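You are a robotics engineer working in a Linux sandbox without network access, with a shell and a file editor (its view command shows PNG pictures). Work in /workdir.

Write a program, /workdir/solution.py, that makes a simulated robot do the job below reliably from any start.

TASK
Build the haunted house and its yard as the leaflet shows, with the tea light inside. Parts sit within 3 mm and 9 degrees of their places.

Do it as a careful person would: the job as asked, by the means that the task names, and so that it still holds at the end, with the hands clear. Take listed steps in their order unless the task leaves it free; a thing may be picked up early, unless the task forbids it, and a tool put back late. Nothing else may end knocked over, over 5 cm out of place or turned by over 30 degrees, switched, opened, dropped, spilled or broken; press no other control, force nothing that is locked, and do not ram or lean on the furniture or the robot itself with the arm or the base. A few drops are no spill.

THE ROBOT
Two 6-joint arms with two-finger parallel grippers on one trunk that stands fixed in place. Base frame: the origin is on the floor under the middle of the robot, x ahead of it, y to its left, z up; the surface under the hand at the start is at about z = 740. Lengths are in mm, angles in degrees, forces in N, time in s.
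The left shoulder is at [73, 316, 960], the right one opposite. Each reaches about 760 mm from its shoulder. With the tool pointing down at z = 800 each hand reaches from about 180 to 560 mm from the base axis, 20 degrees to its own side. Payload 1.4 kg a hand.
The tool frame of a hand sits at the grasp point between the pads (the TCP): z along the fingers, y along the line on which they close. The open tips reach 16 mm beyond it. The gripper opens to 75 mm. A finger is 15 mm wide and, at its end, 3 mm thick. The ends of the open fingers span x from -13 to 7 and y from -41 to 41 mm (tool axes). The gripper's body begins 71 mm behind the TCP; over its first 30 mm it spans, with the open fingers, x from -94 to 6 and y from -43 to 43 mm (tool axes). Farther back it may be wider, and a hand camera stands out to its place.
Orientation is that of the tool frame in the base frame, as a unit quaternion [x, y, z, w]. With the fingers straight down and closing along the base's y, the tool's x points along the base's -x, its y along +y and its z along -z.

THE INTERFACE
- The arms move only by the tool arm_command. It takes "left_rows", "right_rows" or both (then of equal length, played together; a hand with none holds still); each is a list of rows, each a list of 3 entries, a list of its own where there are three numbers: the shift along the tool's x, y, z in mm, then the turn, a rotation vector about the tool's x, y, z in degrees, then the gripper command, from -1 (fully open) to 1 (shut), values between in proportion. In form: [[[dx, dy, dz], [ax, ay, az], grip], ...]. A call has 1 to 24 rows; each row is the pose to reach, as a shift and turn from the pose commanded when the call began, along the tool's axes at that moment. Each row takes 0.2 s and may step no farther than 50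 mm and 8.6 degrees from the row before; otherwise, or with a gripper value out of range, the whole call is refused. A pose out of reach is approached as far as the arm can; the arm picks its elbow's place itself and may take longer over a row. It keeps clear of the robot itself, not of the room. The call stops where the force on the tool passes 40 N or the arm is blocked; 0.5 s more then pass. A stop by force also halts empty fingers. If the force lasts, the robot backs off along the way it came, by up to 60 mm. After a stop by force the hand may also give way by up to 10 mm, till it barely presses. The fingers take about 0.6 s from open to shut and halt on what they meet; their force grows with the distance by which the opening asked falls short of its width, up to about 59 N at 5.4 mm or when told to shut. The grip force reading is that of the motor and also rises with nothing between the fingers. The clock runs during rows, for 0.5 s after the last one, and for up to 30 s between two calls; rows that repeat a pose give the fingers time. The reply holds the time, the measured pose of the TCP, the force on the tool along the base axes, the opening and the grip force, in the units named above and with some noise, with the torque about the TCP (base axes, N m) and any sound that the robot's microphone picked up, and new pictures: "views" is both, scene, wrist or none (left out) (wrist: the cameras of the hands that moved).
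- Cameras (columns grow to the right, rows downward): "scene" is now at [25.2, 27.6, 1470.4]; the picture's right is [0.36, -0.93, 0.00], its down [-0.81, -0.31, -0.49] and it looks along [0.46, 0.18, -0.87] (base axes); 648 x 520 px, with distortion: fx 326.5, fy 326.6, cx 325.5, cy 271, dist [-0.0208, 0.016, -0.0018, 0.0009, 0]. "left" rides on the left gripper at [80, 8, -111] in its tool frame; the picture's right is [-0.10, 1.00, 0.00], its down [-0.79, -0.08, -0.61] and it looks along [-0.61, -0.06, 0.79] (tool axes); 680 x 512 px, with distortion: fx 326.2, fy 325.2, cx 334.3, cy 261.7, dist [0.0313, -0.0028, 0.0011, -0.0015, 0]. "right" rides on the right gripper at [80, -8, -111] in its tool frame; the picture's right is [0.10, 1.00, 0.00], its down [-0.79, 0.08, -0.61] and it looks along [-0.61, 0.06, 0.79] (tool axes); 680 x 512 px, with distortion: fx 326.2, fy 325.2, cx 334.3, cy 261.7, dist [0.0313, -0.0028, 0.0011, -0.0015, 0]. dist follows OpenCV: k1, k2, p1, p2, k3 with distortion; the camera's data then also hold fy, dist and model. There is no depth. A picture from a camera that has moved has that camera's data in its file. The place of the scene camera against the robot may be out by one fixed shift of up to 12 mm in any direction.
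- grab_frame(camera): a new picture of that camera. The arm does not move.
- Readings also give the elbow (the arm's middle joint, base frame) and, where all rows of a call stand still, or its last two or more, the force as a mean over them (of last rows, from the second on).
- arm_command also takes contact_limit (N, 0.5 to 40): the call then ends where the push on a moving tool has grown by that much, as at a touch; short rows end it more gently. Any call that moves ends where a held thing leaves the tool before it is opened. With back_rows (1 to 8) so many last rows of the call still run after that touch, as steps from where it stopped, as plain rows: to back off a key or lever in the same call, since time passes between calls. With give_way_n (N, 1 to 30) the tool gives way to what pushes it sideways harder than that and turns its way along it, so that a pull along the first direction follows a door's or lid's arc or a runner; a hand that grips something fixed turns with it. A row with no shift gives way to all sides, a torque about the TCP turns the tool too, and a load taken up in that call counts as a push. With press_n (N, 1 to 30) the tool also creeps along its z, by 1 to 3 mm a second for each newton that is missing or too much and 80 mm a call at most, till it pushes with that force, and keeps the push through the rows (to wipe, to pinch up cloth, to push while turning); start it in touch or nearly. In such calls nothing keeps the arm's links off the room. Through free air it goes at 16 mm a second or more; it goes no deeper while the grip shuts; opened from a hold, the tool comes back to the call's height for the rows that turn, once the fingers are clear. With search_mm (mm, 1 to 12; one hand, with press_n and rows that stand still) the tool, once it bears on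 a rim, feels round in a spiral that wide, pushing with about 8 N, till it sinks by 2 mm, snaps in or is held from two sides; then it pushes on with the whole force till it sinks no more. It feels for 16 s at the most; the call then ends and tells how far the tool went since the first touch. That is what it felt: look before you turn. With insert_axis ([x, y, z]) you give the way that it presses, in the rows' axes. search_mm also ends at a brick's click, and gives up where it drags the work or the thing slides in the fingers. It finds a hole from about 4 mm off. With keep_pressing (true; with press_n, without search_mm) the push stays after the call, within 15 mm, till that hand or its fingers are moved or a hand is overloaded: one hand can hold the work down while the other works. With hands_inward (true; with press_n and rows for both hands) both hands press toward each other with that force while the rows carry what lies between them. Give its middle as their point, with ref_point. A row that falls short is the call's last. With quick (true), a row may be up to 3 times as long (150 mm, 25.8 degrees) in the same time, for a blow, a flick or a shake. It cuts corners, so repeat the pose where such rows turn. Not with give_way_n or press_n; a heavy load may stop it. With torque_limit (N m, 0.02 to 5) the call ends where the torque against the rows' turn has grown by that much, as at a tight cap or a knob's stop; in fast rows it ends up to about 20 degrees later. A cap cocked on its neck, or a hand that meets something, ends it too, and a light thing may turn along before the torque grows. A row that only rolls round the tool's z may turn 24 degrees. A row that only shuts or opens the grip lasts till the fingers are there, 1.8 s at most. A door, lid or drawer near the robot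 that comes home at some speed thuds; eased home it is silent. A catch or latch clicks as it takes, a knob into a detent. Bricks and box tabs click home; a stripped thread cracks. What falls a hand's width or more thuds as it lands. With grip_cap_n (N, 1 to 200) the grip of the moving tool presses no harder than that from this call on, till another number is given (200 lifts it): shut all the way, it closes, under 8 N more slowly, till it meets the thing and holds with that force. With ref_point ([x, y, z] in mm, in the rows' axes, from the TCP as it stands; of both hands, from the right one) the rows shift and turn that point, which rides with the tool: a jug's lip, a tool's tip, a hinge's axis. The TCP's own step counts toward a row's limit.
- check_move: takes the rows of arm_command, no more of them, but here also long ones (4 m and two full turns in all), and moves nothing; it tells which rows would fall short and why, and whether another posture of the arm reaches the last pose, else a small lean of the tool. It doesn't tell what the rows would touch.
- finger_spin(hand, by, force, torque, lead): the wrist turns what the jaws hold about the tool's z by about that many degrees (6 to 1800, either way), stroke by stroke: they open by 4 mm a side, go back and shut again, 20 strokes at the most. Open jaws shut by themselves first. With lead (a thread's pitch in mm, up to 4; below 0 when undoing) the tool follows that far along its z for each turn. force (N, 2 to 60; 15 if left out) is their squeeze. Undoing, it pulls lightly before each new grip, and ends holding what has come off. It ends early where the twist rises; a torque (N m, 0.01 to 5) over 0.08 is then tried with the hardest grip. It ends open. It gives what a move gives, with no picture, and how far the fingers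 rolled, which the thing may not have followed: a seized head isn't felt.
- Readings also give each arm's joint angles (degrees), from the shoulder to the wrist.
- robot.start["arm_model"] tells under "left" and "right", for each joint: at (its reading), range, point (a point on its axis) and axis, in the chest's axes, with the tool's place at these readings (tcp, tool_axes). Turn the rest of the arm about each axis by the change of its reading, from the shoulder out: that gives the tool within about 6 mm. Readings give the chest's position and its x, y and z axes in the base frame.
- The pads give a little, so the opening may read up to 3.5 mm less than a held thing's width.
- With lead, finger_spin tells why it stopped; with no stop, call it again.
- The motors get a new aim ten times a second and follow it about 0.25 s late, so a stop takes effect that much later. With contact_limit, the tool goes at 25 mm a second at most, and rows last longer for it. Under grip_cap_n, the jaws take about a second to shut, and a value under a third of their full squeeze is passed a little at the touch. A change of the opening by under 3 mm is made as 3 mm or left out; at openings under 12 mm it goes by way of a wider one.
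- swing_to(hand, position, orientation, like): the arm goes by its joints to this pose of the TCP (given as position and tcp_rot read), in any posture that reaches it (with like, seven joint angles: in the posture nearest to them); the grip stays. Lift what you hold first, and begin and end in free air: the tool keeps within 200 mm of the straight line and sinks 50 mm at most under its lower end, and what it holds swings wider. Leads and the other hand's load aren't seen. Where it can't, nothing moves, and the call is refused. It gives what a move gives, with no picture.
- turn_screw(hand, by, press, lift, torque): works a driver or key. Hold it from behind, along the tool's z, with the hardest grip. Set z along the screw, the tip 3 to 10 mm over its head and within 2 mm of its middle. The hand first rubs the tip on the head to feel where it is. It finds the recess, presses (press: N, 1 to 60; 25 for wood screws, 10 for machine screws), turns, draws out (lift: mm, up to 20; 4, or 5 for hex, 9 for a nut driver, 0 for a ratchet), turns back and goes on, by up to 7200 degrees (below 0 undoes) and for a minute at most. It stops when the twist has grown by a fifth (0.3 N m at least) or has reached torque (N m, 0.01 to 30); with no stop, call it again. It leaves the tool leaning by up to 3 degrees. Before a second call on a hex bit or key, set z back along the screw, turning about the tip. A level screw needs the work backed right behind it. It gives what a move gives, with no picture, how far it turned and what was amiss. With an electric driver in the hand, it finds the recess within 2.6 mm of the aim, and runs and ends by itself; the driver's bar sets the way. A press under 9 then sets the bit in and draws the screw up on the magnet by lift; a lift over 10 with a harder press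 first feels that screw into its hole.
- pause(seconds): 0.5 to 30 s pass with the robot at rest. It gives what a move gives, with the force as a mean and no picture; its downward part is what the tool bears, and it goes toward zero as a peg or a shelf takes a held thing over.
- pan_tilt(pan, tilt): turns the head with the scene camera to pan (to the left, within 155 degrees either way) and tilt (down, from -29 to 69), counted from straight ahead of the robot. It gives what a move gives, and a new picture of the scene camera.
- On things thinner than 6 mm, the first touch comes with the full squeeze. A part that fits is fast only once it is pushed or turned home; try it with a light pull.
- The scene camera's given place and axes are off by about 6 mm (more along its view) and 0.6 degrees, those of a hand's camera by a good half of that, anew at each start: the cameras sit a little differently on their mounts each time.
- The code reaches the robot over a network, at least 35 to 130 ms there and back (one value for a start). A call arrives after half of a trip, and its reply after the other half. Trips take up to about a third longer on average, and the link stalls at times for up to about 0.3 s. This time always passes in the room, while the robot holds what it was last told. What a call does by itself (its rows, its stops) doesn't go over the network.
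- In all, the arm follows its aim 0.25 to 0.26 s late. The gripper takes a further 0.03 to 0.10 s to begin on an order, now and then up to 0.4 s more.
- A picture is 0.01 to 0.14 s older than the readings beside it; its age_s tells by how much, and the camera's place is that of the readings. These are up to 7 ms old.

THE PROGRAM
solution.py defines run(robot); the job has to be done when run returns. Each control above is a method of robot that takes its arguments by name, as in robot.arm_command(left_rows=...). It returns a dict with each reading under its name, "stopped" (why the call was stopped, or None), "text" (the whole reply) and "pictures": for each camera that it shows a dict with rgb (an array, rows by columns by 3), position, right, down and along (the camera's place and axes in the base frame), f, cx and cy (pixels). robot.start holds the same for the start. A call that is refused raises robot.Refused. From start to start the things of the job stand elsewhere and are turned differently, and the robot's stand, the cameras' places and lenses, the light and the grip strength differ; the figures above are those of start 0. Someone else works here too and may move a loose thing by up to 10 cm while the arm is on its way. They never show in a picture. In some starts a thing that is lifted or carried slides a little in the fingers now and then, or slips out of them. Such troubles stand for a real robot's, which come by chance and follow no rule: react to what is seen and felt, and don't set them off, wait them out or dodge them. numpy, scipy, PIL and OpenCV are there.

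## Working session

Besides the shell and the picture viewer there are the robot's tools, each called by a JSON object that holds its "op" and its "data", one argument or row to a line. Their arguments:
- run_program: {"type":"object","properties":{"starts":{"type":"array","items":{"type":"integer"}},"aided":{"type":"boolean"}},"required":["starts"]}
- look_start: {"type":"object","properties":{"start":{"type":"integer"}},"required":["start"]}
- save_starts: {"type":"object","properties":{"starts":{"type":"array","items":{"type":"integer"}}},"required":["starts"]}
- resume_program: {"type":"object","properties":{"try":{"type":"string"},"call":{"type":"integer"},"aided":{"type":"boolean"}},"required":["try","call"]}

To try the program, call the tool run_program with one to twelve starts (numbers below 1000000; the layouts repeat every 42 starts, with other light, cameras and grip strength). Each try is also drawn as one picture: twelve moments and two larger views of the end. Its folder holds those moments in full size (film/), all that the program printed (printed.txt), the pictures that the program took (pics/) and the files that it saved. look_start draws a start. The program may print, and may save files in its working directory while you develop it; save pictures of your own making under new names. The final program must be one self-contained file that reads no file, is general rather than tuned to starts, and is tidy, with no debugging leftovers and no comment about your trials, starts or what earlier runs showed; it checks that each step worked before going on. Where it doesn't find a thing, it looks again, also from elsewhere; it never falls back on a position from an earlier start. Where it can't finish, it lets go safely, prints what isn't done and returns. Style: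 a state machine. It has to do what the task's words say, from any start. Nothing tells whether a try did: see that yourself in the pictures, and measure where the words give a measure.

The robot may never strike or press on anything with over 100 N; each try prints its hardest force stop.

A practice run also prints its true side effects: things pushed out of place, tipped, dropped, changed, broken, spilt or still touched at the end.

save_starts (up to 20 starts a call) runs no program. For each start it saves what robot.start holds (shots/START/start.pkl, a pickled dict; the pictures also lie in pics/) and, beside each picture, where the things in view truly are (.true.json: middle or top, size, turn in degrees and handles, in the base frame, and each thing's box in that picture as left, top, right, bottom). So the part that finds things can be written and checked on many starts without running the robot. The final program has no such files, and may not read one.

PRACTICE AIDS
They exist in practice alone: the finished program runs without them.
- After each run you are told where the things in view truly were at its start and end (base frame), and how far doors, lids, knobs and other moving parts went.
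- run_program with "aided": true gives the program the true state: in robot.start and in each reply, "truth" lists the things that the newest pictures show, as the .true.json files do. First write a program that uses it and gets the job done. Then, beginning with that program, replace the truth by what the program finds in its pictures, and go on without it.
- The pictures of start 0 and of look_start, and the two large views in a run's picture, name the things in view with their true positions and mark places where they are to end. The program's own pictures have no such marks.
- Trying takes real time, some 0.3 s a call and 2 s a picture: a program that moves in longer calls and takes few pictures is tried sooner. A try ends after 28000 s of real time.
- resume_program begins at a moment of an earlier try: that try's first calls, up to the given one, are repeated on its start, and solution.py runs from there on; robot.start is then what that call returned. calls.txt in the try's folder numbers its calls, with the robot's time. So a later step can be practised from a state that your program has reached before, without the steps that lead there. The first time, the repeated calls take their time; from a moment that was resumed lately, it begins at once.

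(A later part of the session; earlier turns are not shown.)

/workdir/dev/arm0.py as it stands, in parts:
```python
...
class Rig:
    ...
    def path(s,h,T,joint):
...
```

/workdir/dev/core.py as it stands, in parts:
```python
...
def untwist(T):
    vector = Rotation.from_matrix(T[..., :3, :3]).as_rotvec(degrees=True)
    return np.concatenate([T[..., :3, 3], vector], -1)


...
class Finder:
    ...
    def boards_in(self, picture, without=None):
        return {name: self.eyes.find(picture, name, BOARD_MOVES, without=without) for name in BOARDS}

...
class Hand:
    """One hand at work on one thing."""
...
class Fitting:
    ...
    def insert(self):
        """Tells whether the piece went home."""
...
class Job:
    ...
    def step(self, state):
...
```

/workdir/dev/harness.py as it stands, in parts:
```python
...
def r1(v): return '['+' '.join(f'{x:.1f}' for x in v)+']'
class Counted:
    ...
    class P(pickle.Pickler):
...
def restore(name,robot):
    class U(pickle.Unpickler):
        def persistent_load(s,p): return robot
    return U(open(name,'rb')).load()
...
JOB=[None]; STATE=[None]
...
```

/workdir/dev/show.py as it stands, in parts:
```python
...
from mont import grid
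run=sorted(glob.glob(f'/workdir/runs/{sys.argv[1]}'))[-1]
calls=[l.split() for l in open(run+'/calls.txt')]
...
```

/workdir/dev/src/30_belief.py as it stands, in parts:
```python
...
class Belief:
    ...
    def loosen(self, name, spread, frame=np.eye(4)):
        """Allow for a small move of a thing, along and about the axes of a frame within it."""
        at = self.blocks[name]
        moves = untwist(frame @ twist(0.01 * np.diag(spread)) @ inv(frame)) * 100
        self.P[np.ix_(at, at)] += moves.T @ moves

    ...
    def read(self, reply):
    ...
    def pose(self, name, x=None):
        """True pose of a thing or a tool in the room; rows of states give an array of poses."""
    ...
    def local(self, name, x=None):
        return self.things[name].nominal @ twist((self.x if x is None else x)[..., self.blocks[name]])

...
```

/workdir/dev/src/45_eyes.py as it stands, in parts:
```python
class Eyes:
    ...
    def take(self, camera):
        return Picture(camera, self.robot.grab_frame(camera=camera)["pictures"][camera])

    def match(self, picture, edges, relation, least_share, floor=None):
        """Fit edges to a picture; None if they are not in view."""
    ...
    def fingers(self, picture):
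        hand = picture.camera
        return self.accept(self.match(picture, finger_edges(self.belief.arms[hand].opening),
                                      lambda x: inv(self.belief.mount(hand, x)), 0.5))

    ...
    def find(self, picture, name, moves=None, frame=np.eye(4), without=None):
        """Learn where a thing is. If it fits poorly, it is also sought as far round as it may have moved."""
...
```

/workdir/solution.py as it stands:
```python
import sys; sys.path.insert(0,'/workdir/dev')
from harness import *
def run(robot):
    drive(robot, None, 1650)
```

```bash
cd /workdir/dev; ./lg 037_start522 160 215 -mf | cut -c1-230 | head -120
```

```text
315#161 r base: ok sh 0.89 am 586 su 0 d [-0.0 0.0 -0.1 0.0 0.0 -0.0]
315#161 l base: ok sh 0.86 am 818 su 1 d [-1.4 0.1 -0.7 -0.0 0.4 -0.2]
315#161 r right wall: ok sh 0.97 am 168 su 0 d [0.3 -0.5 -0.1 -0.3 -0.0 -0.2]
315#161 l right wall: ok sh 0.95 am 143 su 1 d [-0.2 0.3 0.0 0.2 0.1 0.1]
315#161 GLANCE press_home right wall aim [0.0 -2.0] read [-0.1 2.0 -8.2] seen [-0.1 0.5 -7.6] state [-0.1 0.5 0.2 -0.7 -0.0 -0.2]
315#161 INSERT right wall left slot manner 1 OK 12s
315#161 RELEASE right wall cpu 123
317#162 l relax<let_gox2 w 3.1
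318#163 l jaws<let_gox2 w 13.1
320#164 l slide<withdrawx8 w 13.1
320#164 CHECK right wall cpu 123
320#165 r base: ok sh 0.90 am 591 su 0 d [-0.0 -0.1 -0.1 0.0 0.0 -0.0]
320#165 r right wall: ok sh 0.89 am 182 su 1 d [1.0 -0.6 -0.3 -0.0 -0.2 -0.1]
320#165 offset right wall [1.1 0.2]
320#165 r right wall: ok sh 0.89 am 182 su 0 d [0.1 -0.1 -0.1 0.0 -0.0 -0.2]
320#165 EXAMINE window gable cpu 124
320#166 strayed [] of ['left roof board', 'right roof board']
320#166 PLAN window gable cpu 124
320#166 hop window gable left grasp 40 cost 2.3 to place
320#166 PICK window gable cpu 125
325#167 l travel<gox13 w 21.1
325#168 l left rack: NO sh 0.07 am 39 su 0 d [-0.1 0.7 -0.1 0.1 0.0 -0.0]
325#168 PRINT pick: the left rack is not where it was
325#168 RECOVER window gable cpu 125
325#168 SURVEY window gable cpu 125
330#169 l travel<parkx20 w 21.1
334#170 r travel<parkx16 w 47.3
334#171 s base: ok sh 0.79 am 262 su 1 d [-0.4 0.4 -0.1 -0.0 -0.0 -0.0]
334#171 s right rack: ok sh 0.91 am 310 su 1 d [-0.0 0.4 0.3 0.0 -0.0 0.1]
334#171 s left rack: ok sh 0.90 am 441 su 1 d [-5.5 5.3 0.1 -0.0 0.0 -0.2]
334#171 CALIBRATE window gable cpu 126
334#171 EXAMINE window gable cpu 126
334#172 strayed [] of ['left roof board', 'right roof board']
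334#172 PLAN window gable cpu 126
334#172 hop window gable left grasp 42 cost 3.3 to place
334#172 PICK window gable cpu 127
341#173 l travel<gox24 w 21.1
341#174 l left rack: NO sh 0.49 am 259 su 27 d [3.8 4.5 -0.7 0.4 -0.2 0.3]
341#174 PRINT pick: the left rack is not where it was
341#174 RECOVER window gable cpu 128
341#174 SURVEY window gable cpu 128
349#176 l travel<parkx40 w 21.1
352#177 l travel<parkx12 w 21.1
352#178 s base: ok sh 0.79 am 262 su 0 d [-0.2 0.1 -0.0 -0.0 -0.0 -0.0]
352#178 s right rack: ok sh 0.91 am 310 su 0 d [-0.0 0.1 0.2 0.0 -0.0 0.0]
352#178 s left rack: ok sh 0.88 am 428 su 1 d [-4.9 4.7 0.0 -0.0 0.0 -0.0]
352#178 CALIBRATE window gable cpu 129
352#178 EXAMINE window gable cpu 129
352#179 strayed [] of ['left roof board', 'right roof board']
352#179 PLAN window gable cpu 129
352#179 hop window gable left grasp 8 cost 3.7 to place
352#179 PICK window gable cpu 130
359#180 l travel<gox20 w 21.1
359#181 l left rack: NO sh 0.49 am 316 su 11 d [2.6 1.0 -1.0 0.1 -0.2 -0.1]
359#181 PRINT pick: the left rack is not where it was
359#181 RECOVER window gable cpu 131
359#181 SURVEY window gable cpu 131
364#182 l travel<parkx20 w 21.1
364#183 s base: ok sh 0.79 am 264 su 0 d [-0.1 0.1 -0.0 -0.0 0.0 -0.0]
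364#183 s right rack: ok sh 0.91 am 309 su 0 d [-0.0 0.1 0.1 0.0 -0.0 0.0]
364#183 s left rack: ok sh 0.87 am 429 su 41 d [-4.6 51.6 0.1 -0.0 0.0 0.0]
364#183 CALIBRATE window gable cpu 132
364#183 EXAMINE window gable cpu 132
364#184 strayed [] of ['left roof board', 'right roof board']
364#184 PLAN window gable cpu 132
364#184 hop window gable left grasp 40 cost 4.3 to place
364#184 PICK window gable cpu 133
371#185 l travel<gox20 w 21.1
371#186 l left rack: NO sh 0.49 am 363 su 10 d [2.5 1.3 0.5 -0.0 -0.2 -0.1]
371#186 PRINT pick: the left rack is not where it was
371#186 RECOVER window gable cpu 133
371#186 SURVEY window gable cpu 133
376#187 l travel<parkx20 w 21.1
376#188 s base: ok sh 0.79 am 265 su 0 d [-0.0 0.0 -0.0 -0.0 0.0 -0.0]
376#188 s right rack: ok sh 0.91 am 309 su 0 d [-0.0 0.0 0.1 0.0 -0.0 0.0]
376#188 s left rack: ok sh 0.87 am 426 su 1 d [-4.8 4.9 0.0 -0.0 0.0 0.0]
376#188 CALIBRATE window gable cpu 134
376#188 EXAMINE window gable cpu 134
376#189 strayed [] of ['left roof board', 'right roof board']
376#189 PLAN window gable cpu 134
376#189 hop window gable left grasp 6 cost 5.3 to place
376#189 PICK window gable cpu 136
383#190 l travel<gox20 w 21.1
383#191 l left rack: NO sh 0.48 am 309 su 3 d [1.2 0.7 -0.2 0.0 -0.1 0.2]
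383#191 PRINT pick: the left rack is not where it was
383#191 RECOVER window gable cpu 136
383#191 SURVEY window gable cpu 136
388#192 l travel<parkx20 w 21.1
388#193 s base: ok sh 0.79 am 265 su 0 d [-0.0 0.0 -0.0 -0.0 0.0 -0.0]
388#193 s right rack: ok sh 0.91 am 309 su 0 d [-0.0 0.0 0.1 0.0 -0.0 0.0]
388#193 s left rack: ok sh 0.87 am 426 su 1 d [-4.8 4.7 0.0 -0.0 0.0 0.0]
388#193 CALIBRATE window gable cpu 137
388#193 EXAMINE window gable cpu 137
388#194 strayed [] of ['left roof board', 'right roof board']
388#194 PLAN window gable cpu 137
388#194 hop window gable left grasp 42 cost 5.3 to place
388#194 PICK window gable cpu 138
396#195 l travel<gox24 w 21.1
396#196 l left rack: NO sh 0.50 am 319 su 8 d [2.0 1.9 -0.8 0.1 -0.2 -0.1]
396#196 PRINT pick: the left rack is not where it was
396#196 RECOVER window gable cpu 139
396#196 SURVEY window gable cpu 139
402#197 l travel<parkx24 w 21.1
402#198 s base: ok sh 0.79 am 264 su 0 d [-0.0 0.0 -0.0 -0.0 0.0 -0.0]
402#198 s right rack: ok sh 0.91 am 310 su 0 d [-0.0 0.0 0.1 0.0 -0.0 0.0]
402#198 s left rack: ok sh 0.87 am 428 su 41 d [-4.6 51.6 0.0 -0.0 0.0 -0.0]
402#198 CALIBRATE window gable cpu 140
402#198 EXAMINE window gable cpu 140
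402#199 strayed [] of ['left roof board', 'right roof board']
402#199 PLAN window gable cpu 140
402#199 hop window gable left grasp 8 cost 5.7 to place
402#199 PICK window gable cpu 141
408#200 l travel<gox20 w 21.1
408#201 l left rack: ok sh 0.55 am 339 su 9 d [2.2 1.3 -1.0 0.1 -0.2 -0.2]
408#201 l window gable: ok sh 0.98 am 285 su 21 d [0.2 0.3 0.3 2.3 -0.0 -0.3]
411#202 l slide<take_holdx7 w 21.1
411#203 l left rack: ok sh 0.59 am 316 su 7 d [1.3 0.7 -1.0 0.1 -0.2 0.0]
411#203 l window gable: NO sh 0.29 am 62 su 0 d [0.0 -0.2 -0.1 -0.0 -0.0 -0.0]
413#204 l slide<take_holdx5 w 21.1
413#204 PRINT pick: the hand is held up at the window gable
```

```bash
cd /workdir/dev; cat replay.py; cat q4f.py; cat smoke.py | head -80; nproc; free -g | head -2
```

```text
"""replay.py SRC_DIR RUN [hookfile]: feeds a recorded try to the code that made it"""
import sys,os,glob,json,pickle,shutil,types
src,RUN=sys.argv[1],glob.glob(f'/workdir/runs/{sys.argv[2]}')[0]
d=f'/tmp/replay/{sys.argv[2]}'; shutil.rmtree(d,ignore_errors=True); os.makedirs(d)
os.environ['OMP_NUM_THREADS']='1'; os.environ['OPENBLAS_NUM_THREADS']='1'
code='\n\n\n'.join(open(f).read().strip('\n') for f in sorted(glob.glob(f'/workdir/dev/{src}/*.py')))
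open(d+'/core.py','w').write(code); core=types.ModuleType('core'); sys.modules['core']=core; exec(compile(code,d+'/core.py','exec'),core.__dict__)
sys.path.insert(0,'/workdir/dev'); os.chdir(d)
from harness import *
import harness
from PIL import Image
calls=pickle.load(open(RUN+'/calls.pkl','rb'))
pics=[p for p in sorted(glob.glob(RUN+'/pics/*.png'),key=lambda p:int(p.split('/')[-1].split('_')[0])) if not p.split('/')[-1].startswith('000')]
picof=dict(zip([c[0] for c in calls if c[1] in('grab_frame','pan_tilt')],pics))
def data(path):
    x={k:np.array(v) if isinstance(v,list) else v for k,v in json.load(open(path[:-4]+'.json')).items()}; x['rgb']=np.array(Image.open(path)); return x
class Diverged(Exception): pass
class Rep:
    class Refused(Exception): pass
    def __init__(s,n): s.n=n; s.start=calls[n-1][3]
    def __getattr__(s,k):
        def g(**kw):
            n,kk,_,r=calls[s.n]; s.n+=1
            if kk!=k: raise Diverged(f'{n}: {k} for {kk}')
            return r|({'pictures':{picof[n][:-4].split('_')[-1]:data(picof[n])}} if n in picof else {})
        return g
if len(sys.argv)>3: exec(open('/workdir/dev/'+sys.argv[3]).read())
first,last=(int(v) for v in (sys.argv[4:6] or (0,99999)))
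cks=[c for c in sorted(glob.glob(RUN+'/ck_*.pkl')) if first<=int(c[-8:-4])<=last]
for ck in cks:
    n=int(ck[-8:-4]); R=Counted(Rep(n),n); J,state,_=restore(ck,R); JOB[0]=J
    if state.name not in START: continue
    try:
        while True:
            STATE[0]=state; log(state.name,J.current()); state=J.step(state)
            if state.name in('PLAN','ARRANGE','CARRY','END','RECOVER','FINISH'): break
    except (Diverged,IndexError) as e: print('diverged',e)
import pickle,glob,sys,numpy as np
from harness import *
from scipy.spatial.transform import Rotation
def reading(r,h):
    T=shift(*r[h+'_position']); T[:3,:3]=Rotation.from_quat(r[h+'_tcp_rot']).as_matrix(); return T
def chain(run):
    L=pickle.load(open(f'{run}/calls.pkl','rb'))
    J,st,n0=restore(sorted(glob.glob(run+'/ck_*.pkl'))[0],None); aims=dict(J.arms.aims)
    for n,k,kw,r in L:
        if n<=n0: continue
        for h in SIDE:
            if k=='arm_command' and h+'_rows' in kw:
                rows=np.array([[*a,*b] for a,b,_ in kw[h+'_rows']]); P=aims[h]@twist(rows)
                bad=r['stopped'] or any('reach' in key for key in r)
                aims[h]=reading(r,h) if bad else P[-1]
                yield n,h,backward(h,P),np.delete(np.array(r[h+'_joint angles']),2),r,bad
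if __name__=='__main__':
  out=[]
  for run in sorted(sum((glob.glob(f'/workdir/runs/{p}') for p in sys.argv[1:]),[])):
    try: C=list(chain(run))
    except (FileNotFoundError,IndexError): continue
    for n,h,Q,q,r,bad in C:
        if Q[-1][3]>84.5 and not bad: out.append((Q[-1][3],f"{run[-12:]} {n} {h[0]} cmd {Q[-1].round(0)} d {(q-Q[-1]).round(1)} My {r[h+'_moment'][1]}"))
  out.sort(reverse=True)
  for o in out[:32]: print(o[1])
  for n,h,Q,q,r,bad in chain('/workdir/runs/036_start480'):
      if n in(178,): print(n); print(Q.round(0))
"""smoke.py K : runs /workdir/solution.py on the offline stand-in"""
import sys,os,shutil
k=int(sys.argv[1]); d=f'/tmp/smoke/start{k}'; shutil.rmtree(d,ignore_errors=True); os.makedirs(d)
sys.path[:0]=['/workdir/dev','/workdir']
import fake
os.chdir(d)
import solution, harness
R=fake.Fake(k)
class Proxy:
    def __getattr__(s,a): return harness.STATE[0] if a=='state' else getattr(harness.JOB[0],a)
R.job=Proxy()
solution.run(R)
print('t',round(R.t),'calls',R.calls,R.hits,R.events[:5])
2
               total        used        free      shared  buff/cache   available
Mem:               3           0           3           0           0           3
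```

```bash
cd /workdir/dev; cat > t_sightstat.py <<'E'
import re,glob,sys,numpy as np
rows=[]
for run in sorted(glob.glob('/workdir/runs/03[0-7]_*')):
    try: L=open(run+'/log.txt').read().split('\n')
    except: continue
    state=None;cur=None
    for i,l in enumerate(L):
        m=re.match(r' *([\d.]+) #(\d+) ([A-Z]+) ',l)
        if m and m.group(3) in ('PICK','ARRANGE','CARRY','RECOVER','PLAN','FIT','EXAMINE','CHECK'): state=m.group(3)
        m=re.match(r' *([\d.]+) #(\d+) +([lr]) (.*?): (ok|NO) sh ([\d.]+) am (\d+) su (\d+) d \[(.*)\]',l)
        if m and state=='PICK':
            rows.append((run[-12:],int(m.group(2)),m.group(4),m.group(5),float(m.group(6)),int(m.group(7)),int(m.group(8)),np.array(m.group(9).split(),float)))
import collections
by=collections.defaultdict(list)
for r in rows: by[r[2]].append(r)
for k,v in by.items():
    sh=np.array([r[4] for r in v]); print(f'{k:18s} n {len(v):4d} NO {sum(r[3]=="NO" for r in v):3d} share pct', np.percentile(sh,[0,1,5,25,50]).round(2), 'su>15',sum(r[6]>15 for r in v), 'lean>1.2',sum(abs(r[7][3])>1.2 for r in v))
for r in rows:
    if 'fingers' not in r[2] and (r[3]=='NO' or r[4]<0.62) and '522' not in r[0]: print(r[:7],r[7])
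E
python3 t_sightstat.py | cut -c1-200 | head -120
```

```text
fingers            n 2400 NO 505 share pct [0.04 0.17 0.32 0.52 0.62] su>15 0 lean>1.2 0
base               n  546 NO   7 share pct [0.41 0.5  0.67 0.76 0.82] su>15 10 lean>1.2 0
right rack         n 1154 NO   1 share pct [0.39 0.68 0.76 0.84 0.88] su>15 23 lean>1.2 0
tea light          n  150 NO   6 share pct [0.2  0.37 0.53 0.76 0.87] su>15 2 lean>1.2 2
left rack          n 1047 NO   9 share pct [0.05 0.51 0.64 0.74 0.79] su>15 23 lean>1.2 1
left wall          n  120 NO   0 share pct [0.59 0.59 0.66 0.76 0.81] su>15 0 lean>1.2 0
right wall         n  120 NO   0 share pct [0.53 0.62 0.69 0.81 0.84] su>15 0 lean>1.2 0
window gable       n  146 NO   6 share pct [0.29 0.31 0.63 0.76 0.82] su>15 2 lean>1.2 3
door gable         n  130 NO   7 share pct [0.13 0.22 0.51 0.77 0.82] su>15 4 lean>1.2 1
ridge              n  127 NO   0 share pct [0.53 0.66 0.71 0.78 0.83] su>15 0 lean>1.2 0
left roof board    n  164 NO   0 share pct [0.56 0.62 0.68 0.78 0.82] su>15 0 lean>1.2 0
right roof board   n  146 NO   0 share pct [0.56 0.58 0.64 0.75 0.79] su>15 1 lean>1.2 0
bat                n  118 NO   1 share pct [0.49 0.53 0.61 0.72 0.82] su>15 0 lean>1.2 0
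forked tree        n  196 NO   0 share pct [0.5  0.61 0.63 0.69 0.73] su>15 3 lean>1.2 3
tall tree          n  118 NO   1 share pct [0.39 0.58 0.65 0.7  0.79] su>15 2 lean>1.2 2
left gravestone    n  123 NO   0 share pct [0.63 0.67 0.72 0.82 0.88] su>15 0 lean>1.2 0
right gravestone   n  125 NO   0 share pct [0.52 0.63 0.74 0.8  0.86] su>15 0 lean>1.2 0
pumpkin            n  196 NO   1 share pct [0.49 0.65 0.76 0.82 0.86] su>15 0 lean>1.2 0
ghost              n  163 NO   0 share pct [0.53 0.62 0.76 0.83 0.86] su>15 0 lean>1.2 0
left fence         n  118 NO   0 share pct [0.57 0.67 0.79 0.82 0.86] su>15 0 lean>1.2 0
right fence        n  116 NO   0 share pct [0.78 0.79 0.81 0.84 0.86] su>15 0 lean>1.2 0
('030_start343', 393, 'right rack', 'ok', 0.56, 280, 3) [ 0.2  0.4  0.5  0.   0.  -0.1]
('030_start352', 314, 'right roof board', 'ok', 0.61, 173, 2) [-0.4  0.2 -0.2  0.1  0.  -0. ]
('030_start356', 337, 'bat', 'ok', 0.56, 62, 5) [-0.7  0.  -0.3  0.1  0.1  0. ]
('030_start363', 257, 'left roof board', 'ok', 0.59, 160, 4) [-0.2  0.1 -0.4  0.2  0.1 -0. ]
('030_start367', 344, 'left rack', 'ok', 0.61, 107, 8) [ 0.5 -1.  -0.2 -0.1 -0.1 -0.1]
('030_start367', 344, 'bat', 'ok', 0.53, 58, 1) [-0.3 -0.1 -0.3  0.1  0.1 -0. ]
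('030_start373', 43, 'tea light', 'ok', 0.5, 44, 9) [-0.4 -0.5  1.2 -0.1  0.2 -0. ]
('030_start392', 56, 'left roof board', 'ok', 0.56, 177, 5) [ 0.5 -0.4 -0.2  0.1 -0.1 -0.1]
('030_start392', 215, 'left rack', 'ok', 0.6, 544, 2) [-0.4 -0.2 -0.2 -0.   0.  -0.1]
('030_start392', 407, 'forked tree', 'ok', 0.61, 96, 3) [-0.3  0.2 -0.1  0.2 -0.   0.1]
('031_start421', 275, 'base', 'ok', 0.58, 64, 5) [-1.2 -0.3  0.7  0.1  0.1  0.2]
('031_start423', 41, 'tea light', 'ok', 0.54, 43, 1) [ 0.5 -0.1 -0.1 -0.4 -0.3 -0.6]
('031_start423', 76, 'right rack', 'NO', 0.39, 43, 1) [-0.1 -0.   0.   0.  -0.  -0. ]
('031_start423', 76, 'tea light', 'NO', 0.36, 30, 1) [-0.   0.1 -0.1  0.3 -0.1  0. ]
('031_start423', 200, 'base', 'ok', 0.61, 157, 1) [-0.4 -0.3 -0.6 -0.1  0.1 -0. ]
('031_start423', 233, 'left rack', 'NO', 0.48, 433, 3) [-0.7 -1.1  0.2 -0.1  0.1 -0.1]
('031_start423', 238, 'door gable', 'ok', 0.57, 182, 2) [ 0.5  0.4  0.2  0.1  0.1 -0.1]
('031_start423', 240, 'left rack', 'ok', 0.58, 431, 2) [ 0.  -0.7  0.1 -0.1  0.   0.2]
('031_start423', 405, 'left rack', 'ok', 0.54, 277, 4) [ 0.2 -0.7  0.5 -0.1 -0.  -0.1]
('031_start423', 407, 'forked tree', 'ok', 0.5, 82, 3) [ 0.  -0.2 -0.1  0.2  0.  -0. ]
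('031_start423', 641, 'ghost', 'ok', 0.59, 70, 1) [-0.  -0.2 -0.3 -0.   0.  -0. ]
('031_start425', 79, 'left wall', 'ok', 0.59, 127, 0) [ 0.1  0.1  0.2 -0.   0.1 -0.1]
('031_start425', 81, 'left wall', 'ok', 0.6, 164, 1) [ 0.2 -0.   0.  -0.1  0.   0. ]
('031_start428', 42, 'tea light', 'ok', 0.61, 53, 4) [ 0.1 -0.6  0.4 -0.1  0.1 -0. ]
('031_start429', 135, 'window gable', 'NO', 0.46, 117, 1) [-0.   0.3  0.   0.   0.  -0. ]
('031_start429', 137, 'left rack', 'ok', 0.51, 332, 1) [ 0.1  0.3 -0.4  0.  -0.  -0. ]
('031_start429', 137, 'window gable', 'NO', 0.34, 103, 0) [ 0.1  0.1  0.1 -0.  -0.  -0. ]
('031_start430', 45, 'tea light', 'NO', 0.43, 37, 2) [ 0.3 -0.3  0.4 -0.1  0.   0. ]
('031_start435', 82, 'right wall', 'ok', 0.53, 131, 1) [-0.4 -0.   0.  -0.1  0.  -0.1]
('031_start435', 112, 'left rack', 'ok', 0.61, 398, 5) [ 0.8  1.1 -0.7  0.1 -0.1  0.1]
('031_start435', 197, 'left rack', 'ok', 0.55, 242, 1) [ 0.1  0.4 -0.  -0.   0.  -0.1]
('031_start435', 354, 'tall tree', 'NO', 0.39, 67, 0) [-0.1 -0.  -0.  -0.2 -0.  -0. ]
('031_start435', 464, 'pumpkin', 'NO', 0.49, 49, 6) [-0.8  0.1 -0.4 -0.1  0.   0. ]
('035_start437', 30, 'tea light', 'ok', 0.56, 50, 3) [ 0.2 -0.5  0.4 -0.1  0.1 -0. ]
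('035_start438', 28, 'tea light', 'NO', 0.43, 34, 5) [-1.1  0.2 -0.8  0.3  0.2 -0. ]
('035_start438', 244, 'tea light', 'ok', 0.61, 49, 1) [-0.1  0.  -0.1 -0.1  0.2 -0. ]
('035_start438', 324, 'left rack', 'NO', 0.05, 28, 2) [ 0.1  2.2 -0.2  0.3 -0.  -0. ]
('035_start439', 31, 'tea light', 'ok', 0.53, 47, 13) [ 0.5 -0.6  1.6 -0.2  0.1  0.1]
('035_start441', 31, 'tea light', 'NO', 0.38, 24, 4) [-0.9  0.6  0.3  0.1  0.2 -0. ]
('035_start443', 137, 'window gable', 'NO', 0.36, 87, 10) [ 0.4 -1.  -0.1  1.1 -0.  -0.1]
('035_start443', 171, 'door gable', 'NO', 0.46, 116, 1) [ 0.2  0.3  0.1  0.3 -0.  -0.1]
('035_start443', 204, 'ridge', 'ok', 0.53, 92, 1) [-0.4 -0.1 -0.  -0.2 -0.   0.1]
('035_start443', 457, 'right gravestone', 'ok', 0.52, 15, 0) [-0.  -0.2 -0.   0.1  0.  -0. ]
('035_start444', 250, 'base', 'ok', 0.61, 484, 4) [-1.  -0.4  0.4 -0.   0.1  0.1]
('035_start444', 476, 'base', 'ok', 0.59, 296, 2) [-0.3  0.1  0.4  0.   0.1 -0.1]
('035_start445', 316, 'bat', 'NO', 0.49, 54, 2) [-0.5 -0.1 -0.3  0.   0.1 -0. ]
('035_start448', 129, 'left rack', 'ok', 0.61, 494, 3) [-0.4 -0.4 -0.5  0.   0.  -0.1]
('036_start449', 419, 'right roof board', 'ok', 0.57, 160, 2) [-0.1  0.   0.4  0.1  0.   0. ]
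('036_start452', 30, 'tea light', 'ok', 0.58, 49, 0) [-0.1  0.   0.2  0.   0.1 -0. ]
('036_start453', 46, 'tea light', 'ok', 0.61, 54, 4) [ 0.1 -0.3  0.5 -0.  -0.   0. ]
('036_start454', 30, 'tea light', 'NO', 0.48, 42, 0) [-0.1  0.   0.2 -0.   0.1  0. ]
('036_start454', 226, 'left rack', 'ok', 0.61, 380, 1) [ 0.5 -1.  -0.5 -0.2 -0.1  0. ]
('036_start454', 252, 'base', 'NO', 0.46, 22, 0) [-0.3 -2.7 -0.  -0.   0.   0. ]
('036_start454', 341, 'forked tree', 'ok', 0.56, 94, 2) [-0.1 -0.1 -0.1  0.   0.  -0.2]
('036_start454', 405, 'tall tree', 'ok', 0.6, 130, 1) [ 0.2 -0.  -0.1  0.   0.  -0.2]
('036_start455', 184, 'left rack', 'ok', 0.61, 314, 1) [ 0.1 -0.9 -0.7 -0.2 -0.  -0. ]
('036_start460', 217, 'door gable', 'ok', 0.56, 158, 8) [ 0.3 -0.9 -0.2 -0.7  0.  -0.3]
('036_start460', 219, 'door gable', 'NO', 0.47, 158, 3) [-0.1 -0.5 -0.1 -0.   0.  -0.1]
('036_start460', 632, 'ghost', 'ok', 0.53, 67, 3) [ 0.  -0.  -0.2 -0.1  0.1 -0.5]
('036_start469', 203, 'left rack', 'ok', 0.61, 389, 2) [-0.3 -0.6 -0.3 -0.2  0.   0.2]
('036_start469', 311, 'bat', 'ok', 0.54, 59, 1) [ 0.3 -0.1 -0.1  0.1 -0.   0. ]
('036_start469', 398, 'left rack', 'ok', 0.51, 148, 4) [ 0.4 -1.4 -0.2 -0.2 -0.  -0.1]
('036_start469', 398, 'tall tree', 'ok', 0.58, 110, 16) [-0.1  0.6  0.   1.9 -0.1 -0. ]
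('036_start473', 362, 'left rack', 'ok', 0.6, 220, 2) [-0.1 -0.5  0.  -0.1  0.   0.1]
('036_start476', 233, 'door gable', 'ok', 0.57, 225, 2) [ 0.2 -0.1 -0.1 -0.1  0.  -0.1]
('036_start476', 371, 'bat', 'ok', 0.55, 60, 1) [-0.3 -0.  -0.1  0.   0.1  0.1]
('036_start476', 609, 'left fence', 'ok', 0.57, 98, 0) [ 0.1 -0.1 -0.1 -0.1 -0.  -0. ]
('036_start480', 30, 'tea light', 'NO', 0.2, 16, 6) [ 0.5 -0.8 -0.7 -0.2  0.1  0.8]
('036_start480', 179, 'left rack', 'NO', 0.08, 48, 1) [ 0.3 -1.3  0.1 -0.2 -0.   0. ]
('036_start480', 185, 'left rack', 'ok', 0.52, 333, 14) [ 1.4  3.8 -1.2  0.4 -0.1  0.2]
('036_start480', 187, 'window gable', 'ok', 0.6, 203, 6) [ 0.2 -0.2 -0.4 -0.4  0.   0.1]
('036_start480', 228, 'left rack', 'ok', 0.54, 380, 15) [-1.9 -1.7 -0.9 -0.2  0.2  0.1]
('036_start480', 228, 'door gable', 'NO', 0.13, 26, 5) [ 0.2  1.   0.1  0.1 -0.  -0.1]
('036_start480', 236, 'door gable', 'NO', 0.35, 83, 1) [-0.1 -0.2 -0.1 -0.1 -0.  -0.1]
('036_start480', 238, 'left rack', 'ok', 0.54, 427, 8) [-0.9 -0.  -0.8  0.1  0.1  0.2]
('036_start480', 238, 'door gable', 'ok', 0.57, 147, 36) [-0.4 -2.5 -0.4 -0.2  0.1  0.2]
('036_start480', 246, 'door gable', 'NO', 0.3, 50, 1) [-0.2  0.2 -0.   0.   0.   0.1]
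('036_start480', 248, 'left rack', 'ok', 0.58, 420, 4) [ 0.9 -0.4 -0.1  0.  -0.1  0. ]
('036_start480', 248, 'door gable', 'NO', 0.43, 90, 11) [-0.3 -1.2  0.2 -0.1  0.1  0.2]
('036_start491', 198, 'door gable', 'ok', 0.59, 179, 1) [-0.5 -0.2 -0.  -0.2  0.  -0.1]
('037_start504', 263, 'right roof board', 'ok', 0.59, 177, 3) [ 0.1 -0.4 -0.2 -0.1  0.   0. ]
('037_start512', 30, 'tea light', 'ok', 0.55, 48, 2) [ 0.2 -0.4  0.2  0.   0.  -0. ]
('037_start512', 52, 'left wall', 'ok', 0.59, 160, 0) [-0.4 -0.  -0.  -0.   0.  -0. ]
('037_start512', 147, 'door gable', 'ok', 0.59, 170, 0) [-0.2 -0.2  0.  -0.2  0.   0. ]
('037_start512', 489, 'pumpkin', 'ok', 0.53, 44, 1) [-0.3  0.3 -0.1  0.  -0.   0.2]
('037_start515', 183, 'door gable', 'ok', 0.59, 152, 0) [-0.  -0.2 -0.1 -0.1  0.   0. ]
('037_start527', 143, 'left rack', 'ok', 0.58, 550, 1) [0.1 0.1 0.2 0.1 0.  0.1]
('037_start527', 176, 'left rack', 'ok', 0.59, 361, 1) [ 0.2  0.3 -0.3  0.1  0.  -0. ]
('037_start527', 377, 'left rack', 'ok', 0.51, 182, 6) [-1.1 -1.  -0.4 -0.2  0.2  0.1]
('037_start529', 313, 'right roof board', 'ok', 0.56, 125, 3) [-0.2  0.2 -0.4  0.  -0.   0. ]
('037_start529', 340, 'bat', 'ok', 0.57, 63, 0) [-0.   0.   0.1  0.1 -0.   0. ]
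('037_start535', 119, 'right wall', 'ok', 0.61, 147, 0) [ 0.2 -0.2 -0.  -0.2 -0.  -0. ]
('037_start535', 189, 'left rack', 'ok', 0.57, 504, 4) [-0.9 -0.8  0.1 -0.1  0.1  0. ]
('037_start535', 189, 'door gable', 'NO', 0.19, 40, 28) [-0.6 -2.  -0.2 -0.2  0.   0.3]
('037_start538', 31, 'tea light', 'ok', 0.58, 50, 2) [ 0.3 -0.4  0.3 -0.1 -0.1  0. ]
```

```bash
cd /workdir/dev; cat > t_sight.py <<'E'
"""t_sight.py RUN n... : at the sights with these call numbers, compare ways of fitting"""
import sys,os,glob,json,pickle,shutil,types,copy
RUN=glob.glob(f'/workdir/runs/{sys.argv[1]}')[0]; WANT=[int(a) for a in sys.argv[2:]]
d=f'/tmp/replay/{sys.argv[1]}'; shutil.rmtree(d,ignore_errors=True); os.makedirs(d)
sys.path.insert(0,'/workdir/dev'); os.chdir(d)
from harness import *
import harness
from PIL import Image
calls=pickle.load(open(RUN+'/calls.pkl','rb'))
pics=[p for p in sorted(glob.glob(RUN+'/pics/*.png'),key=lambda p:int(p.split('/')[-1].split('_')[0])) if not p.split('/')[-1].startswith('000')]
picof=dict(zip([c[0] for c in calls if c[1] in('grab_frame','pan_tilt')],pics))
def data(path):
    x={k:np.array(v) if isinstance(v,list) else v for k,v in json.load(open(path[:-4]+'.json')).items()}; x['rgb']=np.array(Image.open(path)); return x
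class Diverged(Exception): pass
class Rep:
    class Refused(Exception): pass
    def __init__(s,n): s.n=n; s.start=calls[n-1][3]
    def __getattr__(s,k):
        def g(**kw):
            n,kk,_,r=calls[s.n]; s.n+=1
            if kk!=k: raise Diverged(f'{n}: {k} for {kk}')
            return r|({'pictures':{picof[n][:-4].split('_')[-1]:data(picof[n])}} if n in picof else {})
        return g
LEANS=[0.5,0.5,0.1,2.5,0.3,0.5]
def s(f): return 'None' if f is None else f'{"ok" if f else "NO"} {f.share:.2f}/{f.amount:.0f}/su{f.surprise:.0f}'
def report(self,tag,a,b):
    B=self.belief; rel=untwist(inv(B.pose(self.side))@B.pose(self.name)@self.grasp.pose); loc=untwist(inv(B.things[self.name].nominal)@B.local(self.name))
    print(f'   {tag}: board {s(a)} piece {s(b)} grip in tool {r1(rel[:3])} local {r1(loc)}')
def sight(self):
    picture=self.eyes.take(self.side); self.eyes.fingers(picture); B=self.belief
    if self.carrier in LOOSE: self.finder.boards_in(picture)
    if self.carrier!=self.name and (picture.n in WANT or not WANT):
        print(sys.argv[1],picture.n,self.name); before=B.x.copy(),B.P.copy()
        a=self.eyes.find(picture,self.carrier,BOARD_MOVES,without=self.name); b=self.eyes.find(picture,self.name,LEANS) if a else None
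        report(self,'new',a,b); B.x,B.P=before[0].copy(),before[1].copy()
        B.loosen(self.name,LEANS)
        a=self.eyes.find(picture,self.carrier,BOARD_MOVES,without=self.name); b=self.eyes.find(picture,self.name) if a else None
        report(self,'lsn',a,b); B.x,B.P=before
    fit=self.eyes.find(picture,self.carrier,LOOSE_MOVES if self.carrier in LOOSE else BOARD_MOVES); b=None
    if fit and self.carrier!=self.name: b=self.eyes.find(picture,self.name)
    if self.carrier!=self.name and (picture.n in WANT or not WANT): report(self,'old',fit,b)
    return fit
Hand.sight=sight
cks=sorted(glob.glob(RUN+'/ck_*.pkl')); ns=[int(c[-8:-4]) for c in cks]
for i in sorted({max(j for j,n in enumerate(ns) if n<w) for w in WANT} if WANT else range(len(ns))):
    n=ns[i]; R=Counted(Rep(n),n); J,state,_=restore(cks[i],R); JOB[0]=J
    if state.name!='PLAN': continue
    try:
        while True:
            STATE[0]=state; state=J.step(state)
            if state.name!='PICK': break
    except (Diverged,IndexError) as e: print('diverged',e)
E
python3 t_sight.py 037_start522 174 181 186 191 201 203 2>&1 | cut -c1-170; ./lg 037_start522 204 240 -mf | cut -c1-170 | head -60
```

```text
037_start522 174 window gable
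   new: board ok 0.71/241/su5 piece NO 0.29/84/su17 grip in tool [-2.9 8.2 32.4] local [-0.0 -0.0 -0.0 -0.0 -0.0 -0.0]
   lsn: board ok 0.70/239/su1 piece NO 0.36/102/su17 grip in tool [-4.2 7.4 34.0] local [-0.0 -0.0 -0.0 -0.0 -0.0 -0.0]
   old: board NO 0.49/259/su27 piece None grip in tool [-0.4 2.6 33.2] local [-0.0 -0.0 -0.0 -0.0 -0.0 -0.0]
341 pick: the left rack is not where it was
037_start522 181 window gable
   new: board ok 0.82/285/su7 piece ok 0.59/170/su28 grip in tool [-6.9 5.8 45.1] local [0.0 -0.2 0.0 2.0 0.0 -0.3]
   lsn: board ok 0.82/285/su7 piece ok 0.60/173/su7 grip in tool [-5.5 5.7 44.7] local [-0.4 -0.8 -0.1 2.1 -0.3 -0.6]
   old: board NO 0.49/316/su11 piece None grip in tool [-5.1 9.1 44.5] local [-0.0 -0.0 -0.0 -0.0 -0.0 -0.0]
359 pick: the left rack is not where it was
037_start522 186 window gable
   new: board ok 0.79/350/su13 piece ok 0.91/258/su14 grip in tool [-9.5 2.0 76.9] local [-0.1 -1.2 -0.0 1.5 -0.1 -1.1]
   lsn: board ok 0.78/348/su13 piece NO 0.36/102/su19 grip in tool [-9.5 5.8 77.0] local [-0.0 -0.0 -0.0 -0.0 -0.0 -0.0]
   old: board NO 0.49/363/su10 piece None grip in tool [-7.2 3.5 77.7] local [-0.0 -0.0 -0.0 -0.0 -0.0 -0.0]
371 pick: the left rack is not where it was
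037_start522 191 window gable
   new: board ok 0.76/301/su4 piece ok 0.56/154/su36 grip in tool [-9.9 3.9 43.8] local [-0.1 -0.3 -0.0 1.7 -0.0 -0.5]
   lsn: board ok 0.77/302/su3 piece ok 0.97/270/su15 grip in tool [-8.9 3.6 43.2] local [-0.3 -1.2 -0.0 1.8 -0.2 -1.2]
   old: board NO 0.47/302/su3 piece None grip in tool [-9.1 7.2 43.9] local [-0.0 -0.0 -0.0 -0.0 -0.0 -0.0]
383 pick: the left rack is not where it was
037_start522 201 window gable
   new: board ok 0.81/273/su6 piece ok 0.59/168/su23 grip in tool [-3.4 6.1 44.5] local [0.0 -0.2 0.0 2.1 0.0 -0.2]
   lsn: board ok 0.81/272/su6 piece ok 0.60/171/su5 grip in tool [-1.6 6.0 44.0] local [-0.5 -0.5 -0.1 2.3 -0.4 -0.4]
   old: board ok 0.55/340/su9 piece ok 0.98/285/su21 grip in tool [-4.0 6.0 45.9] local [0.0 0.0 0.0 2.1 0.0 -0.2]
037_start522 203 window gable
   new: board ok 0.74/241/su8 piece NO 0.29/62/su0 grip in tool [-2.8 0.5 18.9] local [0.1 0.0 0.0 2.2 0.0 -0.2]
   lsn: board ok 0.75/242/su8 piece ok 0.51/110/su5 grip in tool [-3.5 7.8 20.1] local [0.6 -0.3 0.0 -2.1 0.2 0.2]
   old: board ok 0.59/314/su7 piece NO 0.29/62/su0 grip in tool [-2.8 0.5 18.9] local [0.1 0.0 0.0 2.1 0.0 -0.2]
413 pick: the hand is held up at the window gable
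413#204 l slide<take_holdx5 w 21.1
413#204 PRINT pick: the hand is held up at the window gable
413#204 RECOVER window gable cpu 142
413#204 CALIBRATE window gable cpu 142
413#204 EXAMINE window gable cpu 142
413#205 strayed [] of ['left roof board', 'right roof board']
413#205 PLAN window gable cpu 143
413#205 hop window gable left grasp 10 cost 1.7 to place
413#205 PICK window gable cpu 144
416#206 l travel<gox4 w 21.1
416#207 l left rack: ok sh 0.63 am 374 su 4 d [0.5 1.2 0.6 0.2 -0.1 0.1]
416#207 l window gable: NO sh 0.33 am 85 su 3 d [-0.3 0.6 0.0 0.1 -0.0 0.1]
419#208 l slide<take_holdx7 w 21.1
419#209 l left rack: ok sh 0.54 am 272 su 4 d [0.5 0.2 -0.8 -0.1 -0.0 -0.1]
419#209 l window gable: NO sh 0.30 am 58 su 1 d [-0.3 0.2 -0.1 -0.0 -0.0 0.1]
421#210 l slide<take_holdx6 w 21.1
421#210 PRINT pick: the hand is held up at the window gable
421#210 RECOVER window gable cpu 145
421#210 CALIBRATE window gable cpu 145
421#210 EXAMINE window gable cpu 145
421#211 strayed [] of ['left roof board', 'right roof board']
421#211 PLAN window gable cpu 145
421#211 hop door gable left grasp 44 cost 2.6 to place
421#211 PICK door gable cpu 145
424#212 l travel<gox9 w 21.1
424#213 l left rack: ok sh 0.72 am 681 su 7 d [-1.0 -0.3 1.0 -0.0 0.1 -0.1]
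424#213 l door gable: ok sh 0.91 am 249 su 7 d [-0.6 0.9 0.1 0.5 -0.0 0.2]
427#214 l slide<take_holdx6 w 21.1
427#215 l fingers: NO sh 0.49 am 45 su 0 d [0.0 -0.0 0.0 -0.0 -0.0 0.0]
427#215 l left rack: ok sh 0.64 am 514 su 11 d [-0.3 -2.3 0.1 -0.3 0.1 0.1]
427#215 l door gable: ok sh 0.57 am 160 su 3 d [-0.2 -0.5 -0.0 0.0 0.0 0.1]
429#216 l slide<settlex2 w 21.1
430#217 l slide<settlex2 w 21.1
430#218 l slide<settlex2 w 21.1
432#219 l slide<settlex2 w 21.1
433#220 l jaws<take_holdx2 w 3.1
434#221 l slide<risex5 w 3.1
434#222 drawn door gable True
434#222 CARRY door gable cpu 147
441#224 l travel<gox26 w 3.1
441#224 FIT door gable cpu 147
447#225 r travel<post_watcherx23 w 47.3
447#226 r base: ok sh 0.92 am 648 su 5 d [-3.1 0.3 -0.7 0.1 0.1 0.1]
447#226 r left wall: ok sh 0.84 am 105 su 1 d [0.2 -0.1 0.0 0.3 0.0 -0.0]
447#226 r right wall: ok sh 0.93 am 127 su 1 d [0.2 0.0 -0.1 -0.0 -0.0 -0.1]
447#226 r door gable: ok sh 0.71 am 224 su 3 d [-0.8 1.1 1.2 0.2 -0.2 0.1]
447#227 l base: ok sh 0.76 am 617 su 5 d [-0.1 1.2 -0.4 0.2 0.1 -0.0]
447#227 l left wall: ok sh 0.80 am 161 su 10 d [-0.3 0.0 0.3 0.5 0.0 0.1]
447#227 l right wall: ok sh 0.72 am 112 su 1 d [0.0 0.2 -0.1 0.1 0.0 0.1]
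447#227 l door gable: ok sh 0.78 am 165 su 2 d [0.1 -0.1 0.0 -0.1 0.0 -0.3]
449#228 l slide<hoverx2 w 3.1 state [-4.7 2.2 71.3 0.6 0.4 -0.4]
450#229 l slide<settlex2 w 3.1 state [-4.9 2.7 70.3 0.5 0.3 -0.1]
451#230 l slide<settlex2 w 3.1 state [-4.4 2.4 70.4 0.6 0.4 -0.4]
452#231 l slide<settlex2 w 3.1 state [-4.6 2.3 70.2 0.5 0.3 -0.1]
454#232 l slide<lowerx4 w 3.1 state [-7.9 1.3 68.5 -0.0 1.0 -0.3]
454#234 r base: ok sh 0.85 am 581 su 1 d [-0.2 -0.2 0.1 0.0 -0.1 0.0]
454#234 l base: ok sh 0.65 am 551 su 1 d [0.9 0.3 -0.7 0.1 -0.2 0.1]
454#234 r door gable: ok sh 0.76 am 207 su 0 d [-0.2 0.2 -0.2 0.2 -0.1 -0.3]
454#234 l door gable: ok sh 0.74 am 153 su 1 d [0.1 -0.3 0.1 -0.1 0.0 0.0]
454#234 GLANCE lower door gable aim [0.0 -0.0] read [-7.6 1.5 -1.5] seen [-8.4 1.5 -0.7] state [-8.4 1.5 69.3 -0.1 1.2 -0.6]
```

```bash
cd /workdir/dev; (python3 t_sight.py 037_start535 189 191; python3 t_sight.py 036_start480 185 187 228 236 238 246 248;  python3 t_sight.py 036_start460 217 219; python3 t_sight.py 036_start469 398 400; python3 t_sight.py 037_start527 143 176 377; python3 t_sight.py 035_start443 137 171 ) 2>&1 | cut -c1-170
```

```text
037_start535 189 door gable
   new: board ok 0.74/394/su5 piece ok 0.71/153/su2 grip in tool [-0.9 -1.9 1.8] local [0.5 0.1 -0.1 2.5 0.0 0.1]
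   lsn: board ok 0.74/393/su5 piece ok 0.72/155/su2 grip in tool [-0.9 -1.9 1.8] local [0.5 0.1 -0.1 2.5 0.0 0.2]
   old: board ok 0.57/504/su4 piece NO 0.15/31/su20 grip in tool [-0.6 1.4 1.7] local [0.1 0.1 0.0 0.2 0.0 -0.1]
036_start480 185 window gable
   new: board ok 0.70/243/su17 piece ok 0.87/158/su16 grip in tool [1.2 1.7 47.9] local [0.1 -0.1 0.0 1.8 0.0 -0.2]
   lsn: board ok 0.79/276/su3 piece NO 0.33/96/su8 grip in tool [1.8 4.9 48.0] local [0.0 0.0 0.0 -0.0 0.0 0.0]
   old: board ok 0.52/334/su14 piece ok 0.89/156/su15 grip in tool [0.2 1.5 49.1] local [0.1 0.1 0.0 1.7 -0.0 -0.2]
036_start480 187 window gable
   new: board ok 0.62/226/su2 piece NO 0.33/112/su5 grip in tool [0.8 -2.2 4.3] local [0.2 0.1 0.0 1.7 0.0 -0.2]
   lsn: board ok 0.62/226/su1 piece ok 0.59/204/su1 grip in tool [0.9 0.0 4.4] local [0.1 0.2 0.1 0.1 0.1 0.1]
   old: board ok 0.62/440/su52 piece ok 0.95/322/su7 grip in tool [3.2 -0.1 5.2] local [0.3 -0.0 -0.0 1.7 -0.0 -0.2]
diverged 226: arm_command for grab_frame
036_start480 236 door gable
   new: board ok 0.80/465/su4 piece ok 0.71/170/su6 grip in tool [-2.0 -3.9 62.4] local [0.4 -0.7 -0.0 -0.9 0.2 0.7]
   lsn: board ok 0.80/464/su4 piece ok 0.70/168/su6 grip in tool [-2.0 -4.0 62.4] local [0.4 -0.7 0.0 -0.9 0.2 0.7]
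   old: board ok 0.66/544/su4 piece NO 0.37/88/su1 grip in tool [-2.2 -4.0 62.3] local [0.6 0.1 0.0 -0.2 0.1 -0.0]
036_start480 238 door gable
   new: board ok 0.72/381/su12 piece ok 0.84/217/su5 grip in tool [-0.9 7.3 36.0] local [0.1 -0.3 -0.0 -2.4 -0.2 -0.1]
   lsn: board ok 0.71/377/su12 piece ok 0.84/218/su5 grip in tool [-0.9 7.3 36.0] local [0.1 -0.3 -0.0 -2.4 -0.2 -0.1]
   old: board ok 0.57/447/su8 piece ok 0.57/148/su31 grip in tool [-1.9 2.4 35.3] local [0.6 -0.2 -0.0 -0.2 0.2 -0.0]
464 pick: the hand is held up at the door gable
036_start480 246 door gable
   new: board ok 0.77/458/su5 piece ok 0.89/149/su1 grip in tool [2.0 1.6 72.3] local [0.4 -0.2 -0.0 -2.4 0.1 -0.1]
   lsn: board ok 0.77/458/su5 piece ok 0.89/150/su1 grip in tool [2.0 1.6 72.3] local [0.3 -0.2 -0.0 -2.4 0.1 -0.1]
   old: board ok 0.67/512/su4 piece NO 0.30/50/su1 grip in tool [1.8 -1.6 72.2] local [0.5 -0.2 -0.0 -0.2 0.2 0.0]
036_start480 248 door gable
   new: board ok 0.72/369/su5 piece ok 0.81/171/su1 grip in tool [-3.7 2.5 -2.2] local [-0.1 -0.2 0.0 0.9 0.3 0.1]
   lsn: board ok 0.72/373/su5 piece ok 0.81/171/su1 grip in tool [-3.7 2.5 -2.2] local [-0.1 -0.2 0.0 0.9 0.3 0.1]
   old: board ok 0.59/428/su4 piece NO 0.43/91/su13 grip in tool [-4.0 4.0 -2.0] local [0.4 -0.2 -0.0 -0.3 0.2 -0.0]
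036_start460 217 door gable
   new: board ok 0.74/447/su3 piece ok 0.55/155/su7 grip in tool [4.0 1.5 55.1] local [0.1 -0.1 0.0 -0.7 0.0 -0.3]
   lsn: board ok 0.74/447/su3 piece ok 0.56/158/su2 grip in tool [4.0 1.4 55.0] local [0.1 -0.5 0.0 -0.7 0.1 -0.5]
   old: board ok 0.74/658/su5 piece ok 0.56/158/su9 grip in tool [3.9 1.5 54.9] local [0.1 -0.2 0.0 -0.6 0.0 -0.3]
036_start460 219 door gable
   new: board ok 0.75/421/su2 piece ok 0.81/162/su13 grip in tool [-3.1 3.1 -1.3] local [0.3 -0.4 0.1 -0.5 0.1 -0.3]
   lsn: board ok 0.75/421/su2 piece ok 0.85/171/su3 grip in tool [-4.1 3.1 -1.1] local [0.9 -0.4 0.0 -0.1 0.2 0.0]
   old: board ok 0.68/517/su4 piece NO 0.47/155/su3 grip in tool [-2.7 3.4 -0.5] local [0.1 -0.2 0.0 -0.7 0.0 -0.3]
036_start469 398 tall tree
   new: board ok 0.99/99/su3 piece ok 0.60/113/su17 grip in tool [20.9 -2.9 48.6] local [-0.2 -0.0 -0.1 2.0 -0.1 -0.1]
   lsn: board ok 0.99/99/su3 piece ok 0.61/117/su4 grip in tool [21.0 -3.3 48.5] local [-0.2 0.4 -0.1 2.6 -0.2 -0.7]
   old: board ok 0.51/149/su4 piece ok 0.57/107/su17 grip in tool [20.8 -2.9 49.5] local [-0.1 0.1 -0.0 1.9 -0.1 -0.0]
036_start469 400 tall tree
   new: board ok 0.97/102/su2 piece ok 0.55/122/su6 grip in tool [-1.4 0.3 2.0] local [0.1 0.4 -0.1 2.2 -0.0 -0.1]
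   lsn: board ok 0.93/98/su5 piece ok 0.65/145/su1 grip in tool [-1.5 0.1 1.4] local [0.1 0.2 -0.1 2.5 -0.1 -0.6]
   old: board ok 0.62/204/su1 piece ok 0.67/148/su9 grip in tool [-1.6 0.2 2.2] local [0.1 0.3 -0.1 2.2 -0.0 -0.1]
037_start527 143 window gable
   new: board ok 0.61/408/su4 piece ok 0.63/177/su3 grip in tool [0.5 -0.8 -1.4] local [0.4 -0.2 -0.0 -0.2 -0.0 0.0]
   lsn: board ok 0.61/407/su4 piece ok 0.62/174/su0 grip in tool [0.4 -0.8 -1.5] local [0.5 -0.2 -0.0 -0.0 -0.1 -0.1]
   old: board ok 0.58/549/su1 piece ok 0.65/180/su1 grip in tool [0.5 -0.8 -1.2] local [0.4 -0.1 0.0 -0.3 -0.0 0.1]
037_start527 176 door gable
   new: board ok 0.59/190/su4 piece ok 0.64/187/su2 grip in tool [1.5 -0.7 0.1] local [0.1 -0.1 -0.1 -0.0 -0.0 0.0]
   lsn: board ok 0.59/190/su3 piece ok 0.64/186/su1 grip in tool [1.7 -0.7 0.0] local [0.2 -0.1 -0.1 0.0 0.0 0.0]
   old: board ok 0.59/363/su1 piece ok 0.63/186/su1 grip in tool [1.3 -0.7 0.4] local [0.1 -0.0 -0.1 -0.0 -0.0 0.1]
037_start527 377 tall tree
   new: board ok 0.70/171/su7 piece ok 0.67/77/su31 grip in tool [-1.7 -5.7 57.9] local [0.5 0.4 -0.0 -2.5 0.1 -0.1]
   lsn: board ok 0.70/171/su7 piece ok 0.67/77/su3 grip in tool [-1.7 -5.7 58.0] local [0.4 0.6 -0.0 -2.5 0.1 -0.1]
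   old: board ok 0.52/184/su6 piece ok 0.67/77/su28 grip in tool [-1.7 -5.7 57.9] local [0.4 0.2 -0.0 -2.3 0.1 -0.1]
035_start443 137 window gable
   new: board ok 0.84/706/su2 piece ok 0.82/199/su7 grip in tool [-0.8 -7.4 57.3] local [0.4 -0.9 -0.0 -3.1 -0.0 0.2]
   lsn: board ok 0.83/704/su2 piece ok 0.82/199/su7 grip in tool [-0.8 -7.4 57.3] local [0.4 -0.9 -0.0 -3.1 -0.0 0.2]
   old: board ok 0.70/756/su2 piece NO 0.36/86/su10 grip in tool [-1.2 -2.9 56.9] local [-0.0 -0.0 -0.0 -0.0 -0.0 -0.0]
035_start443 171 door gable
   new: board ok 0.82/270/su2 piece NO 0.46/115/su1 grip in tool [-2.0 0.1 57.7] local [-0.0 -0.0 -0.0 -0.0 -0.0 -0.0]
   lsn: board ok 0.81/267/su2 piece NO 0.47/120/su0 grip in tool [-2.0 0.1 57.7] local [-0.0 -0.0 -0.0 -0.0 -0.0 -0.0]
   old: board ok 0.77/450/su3 piece NO 0.46/117/su1 grip in tool [-1.9 0.3 57.8] local [-0.0 -0.0 -0.0 -0.0 -0.0 -0.0]
```

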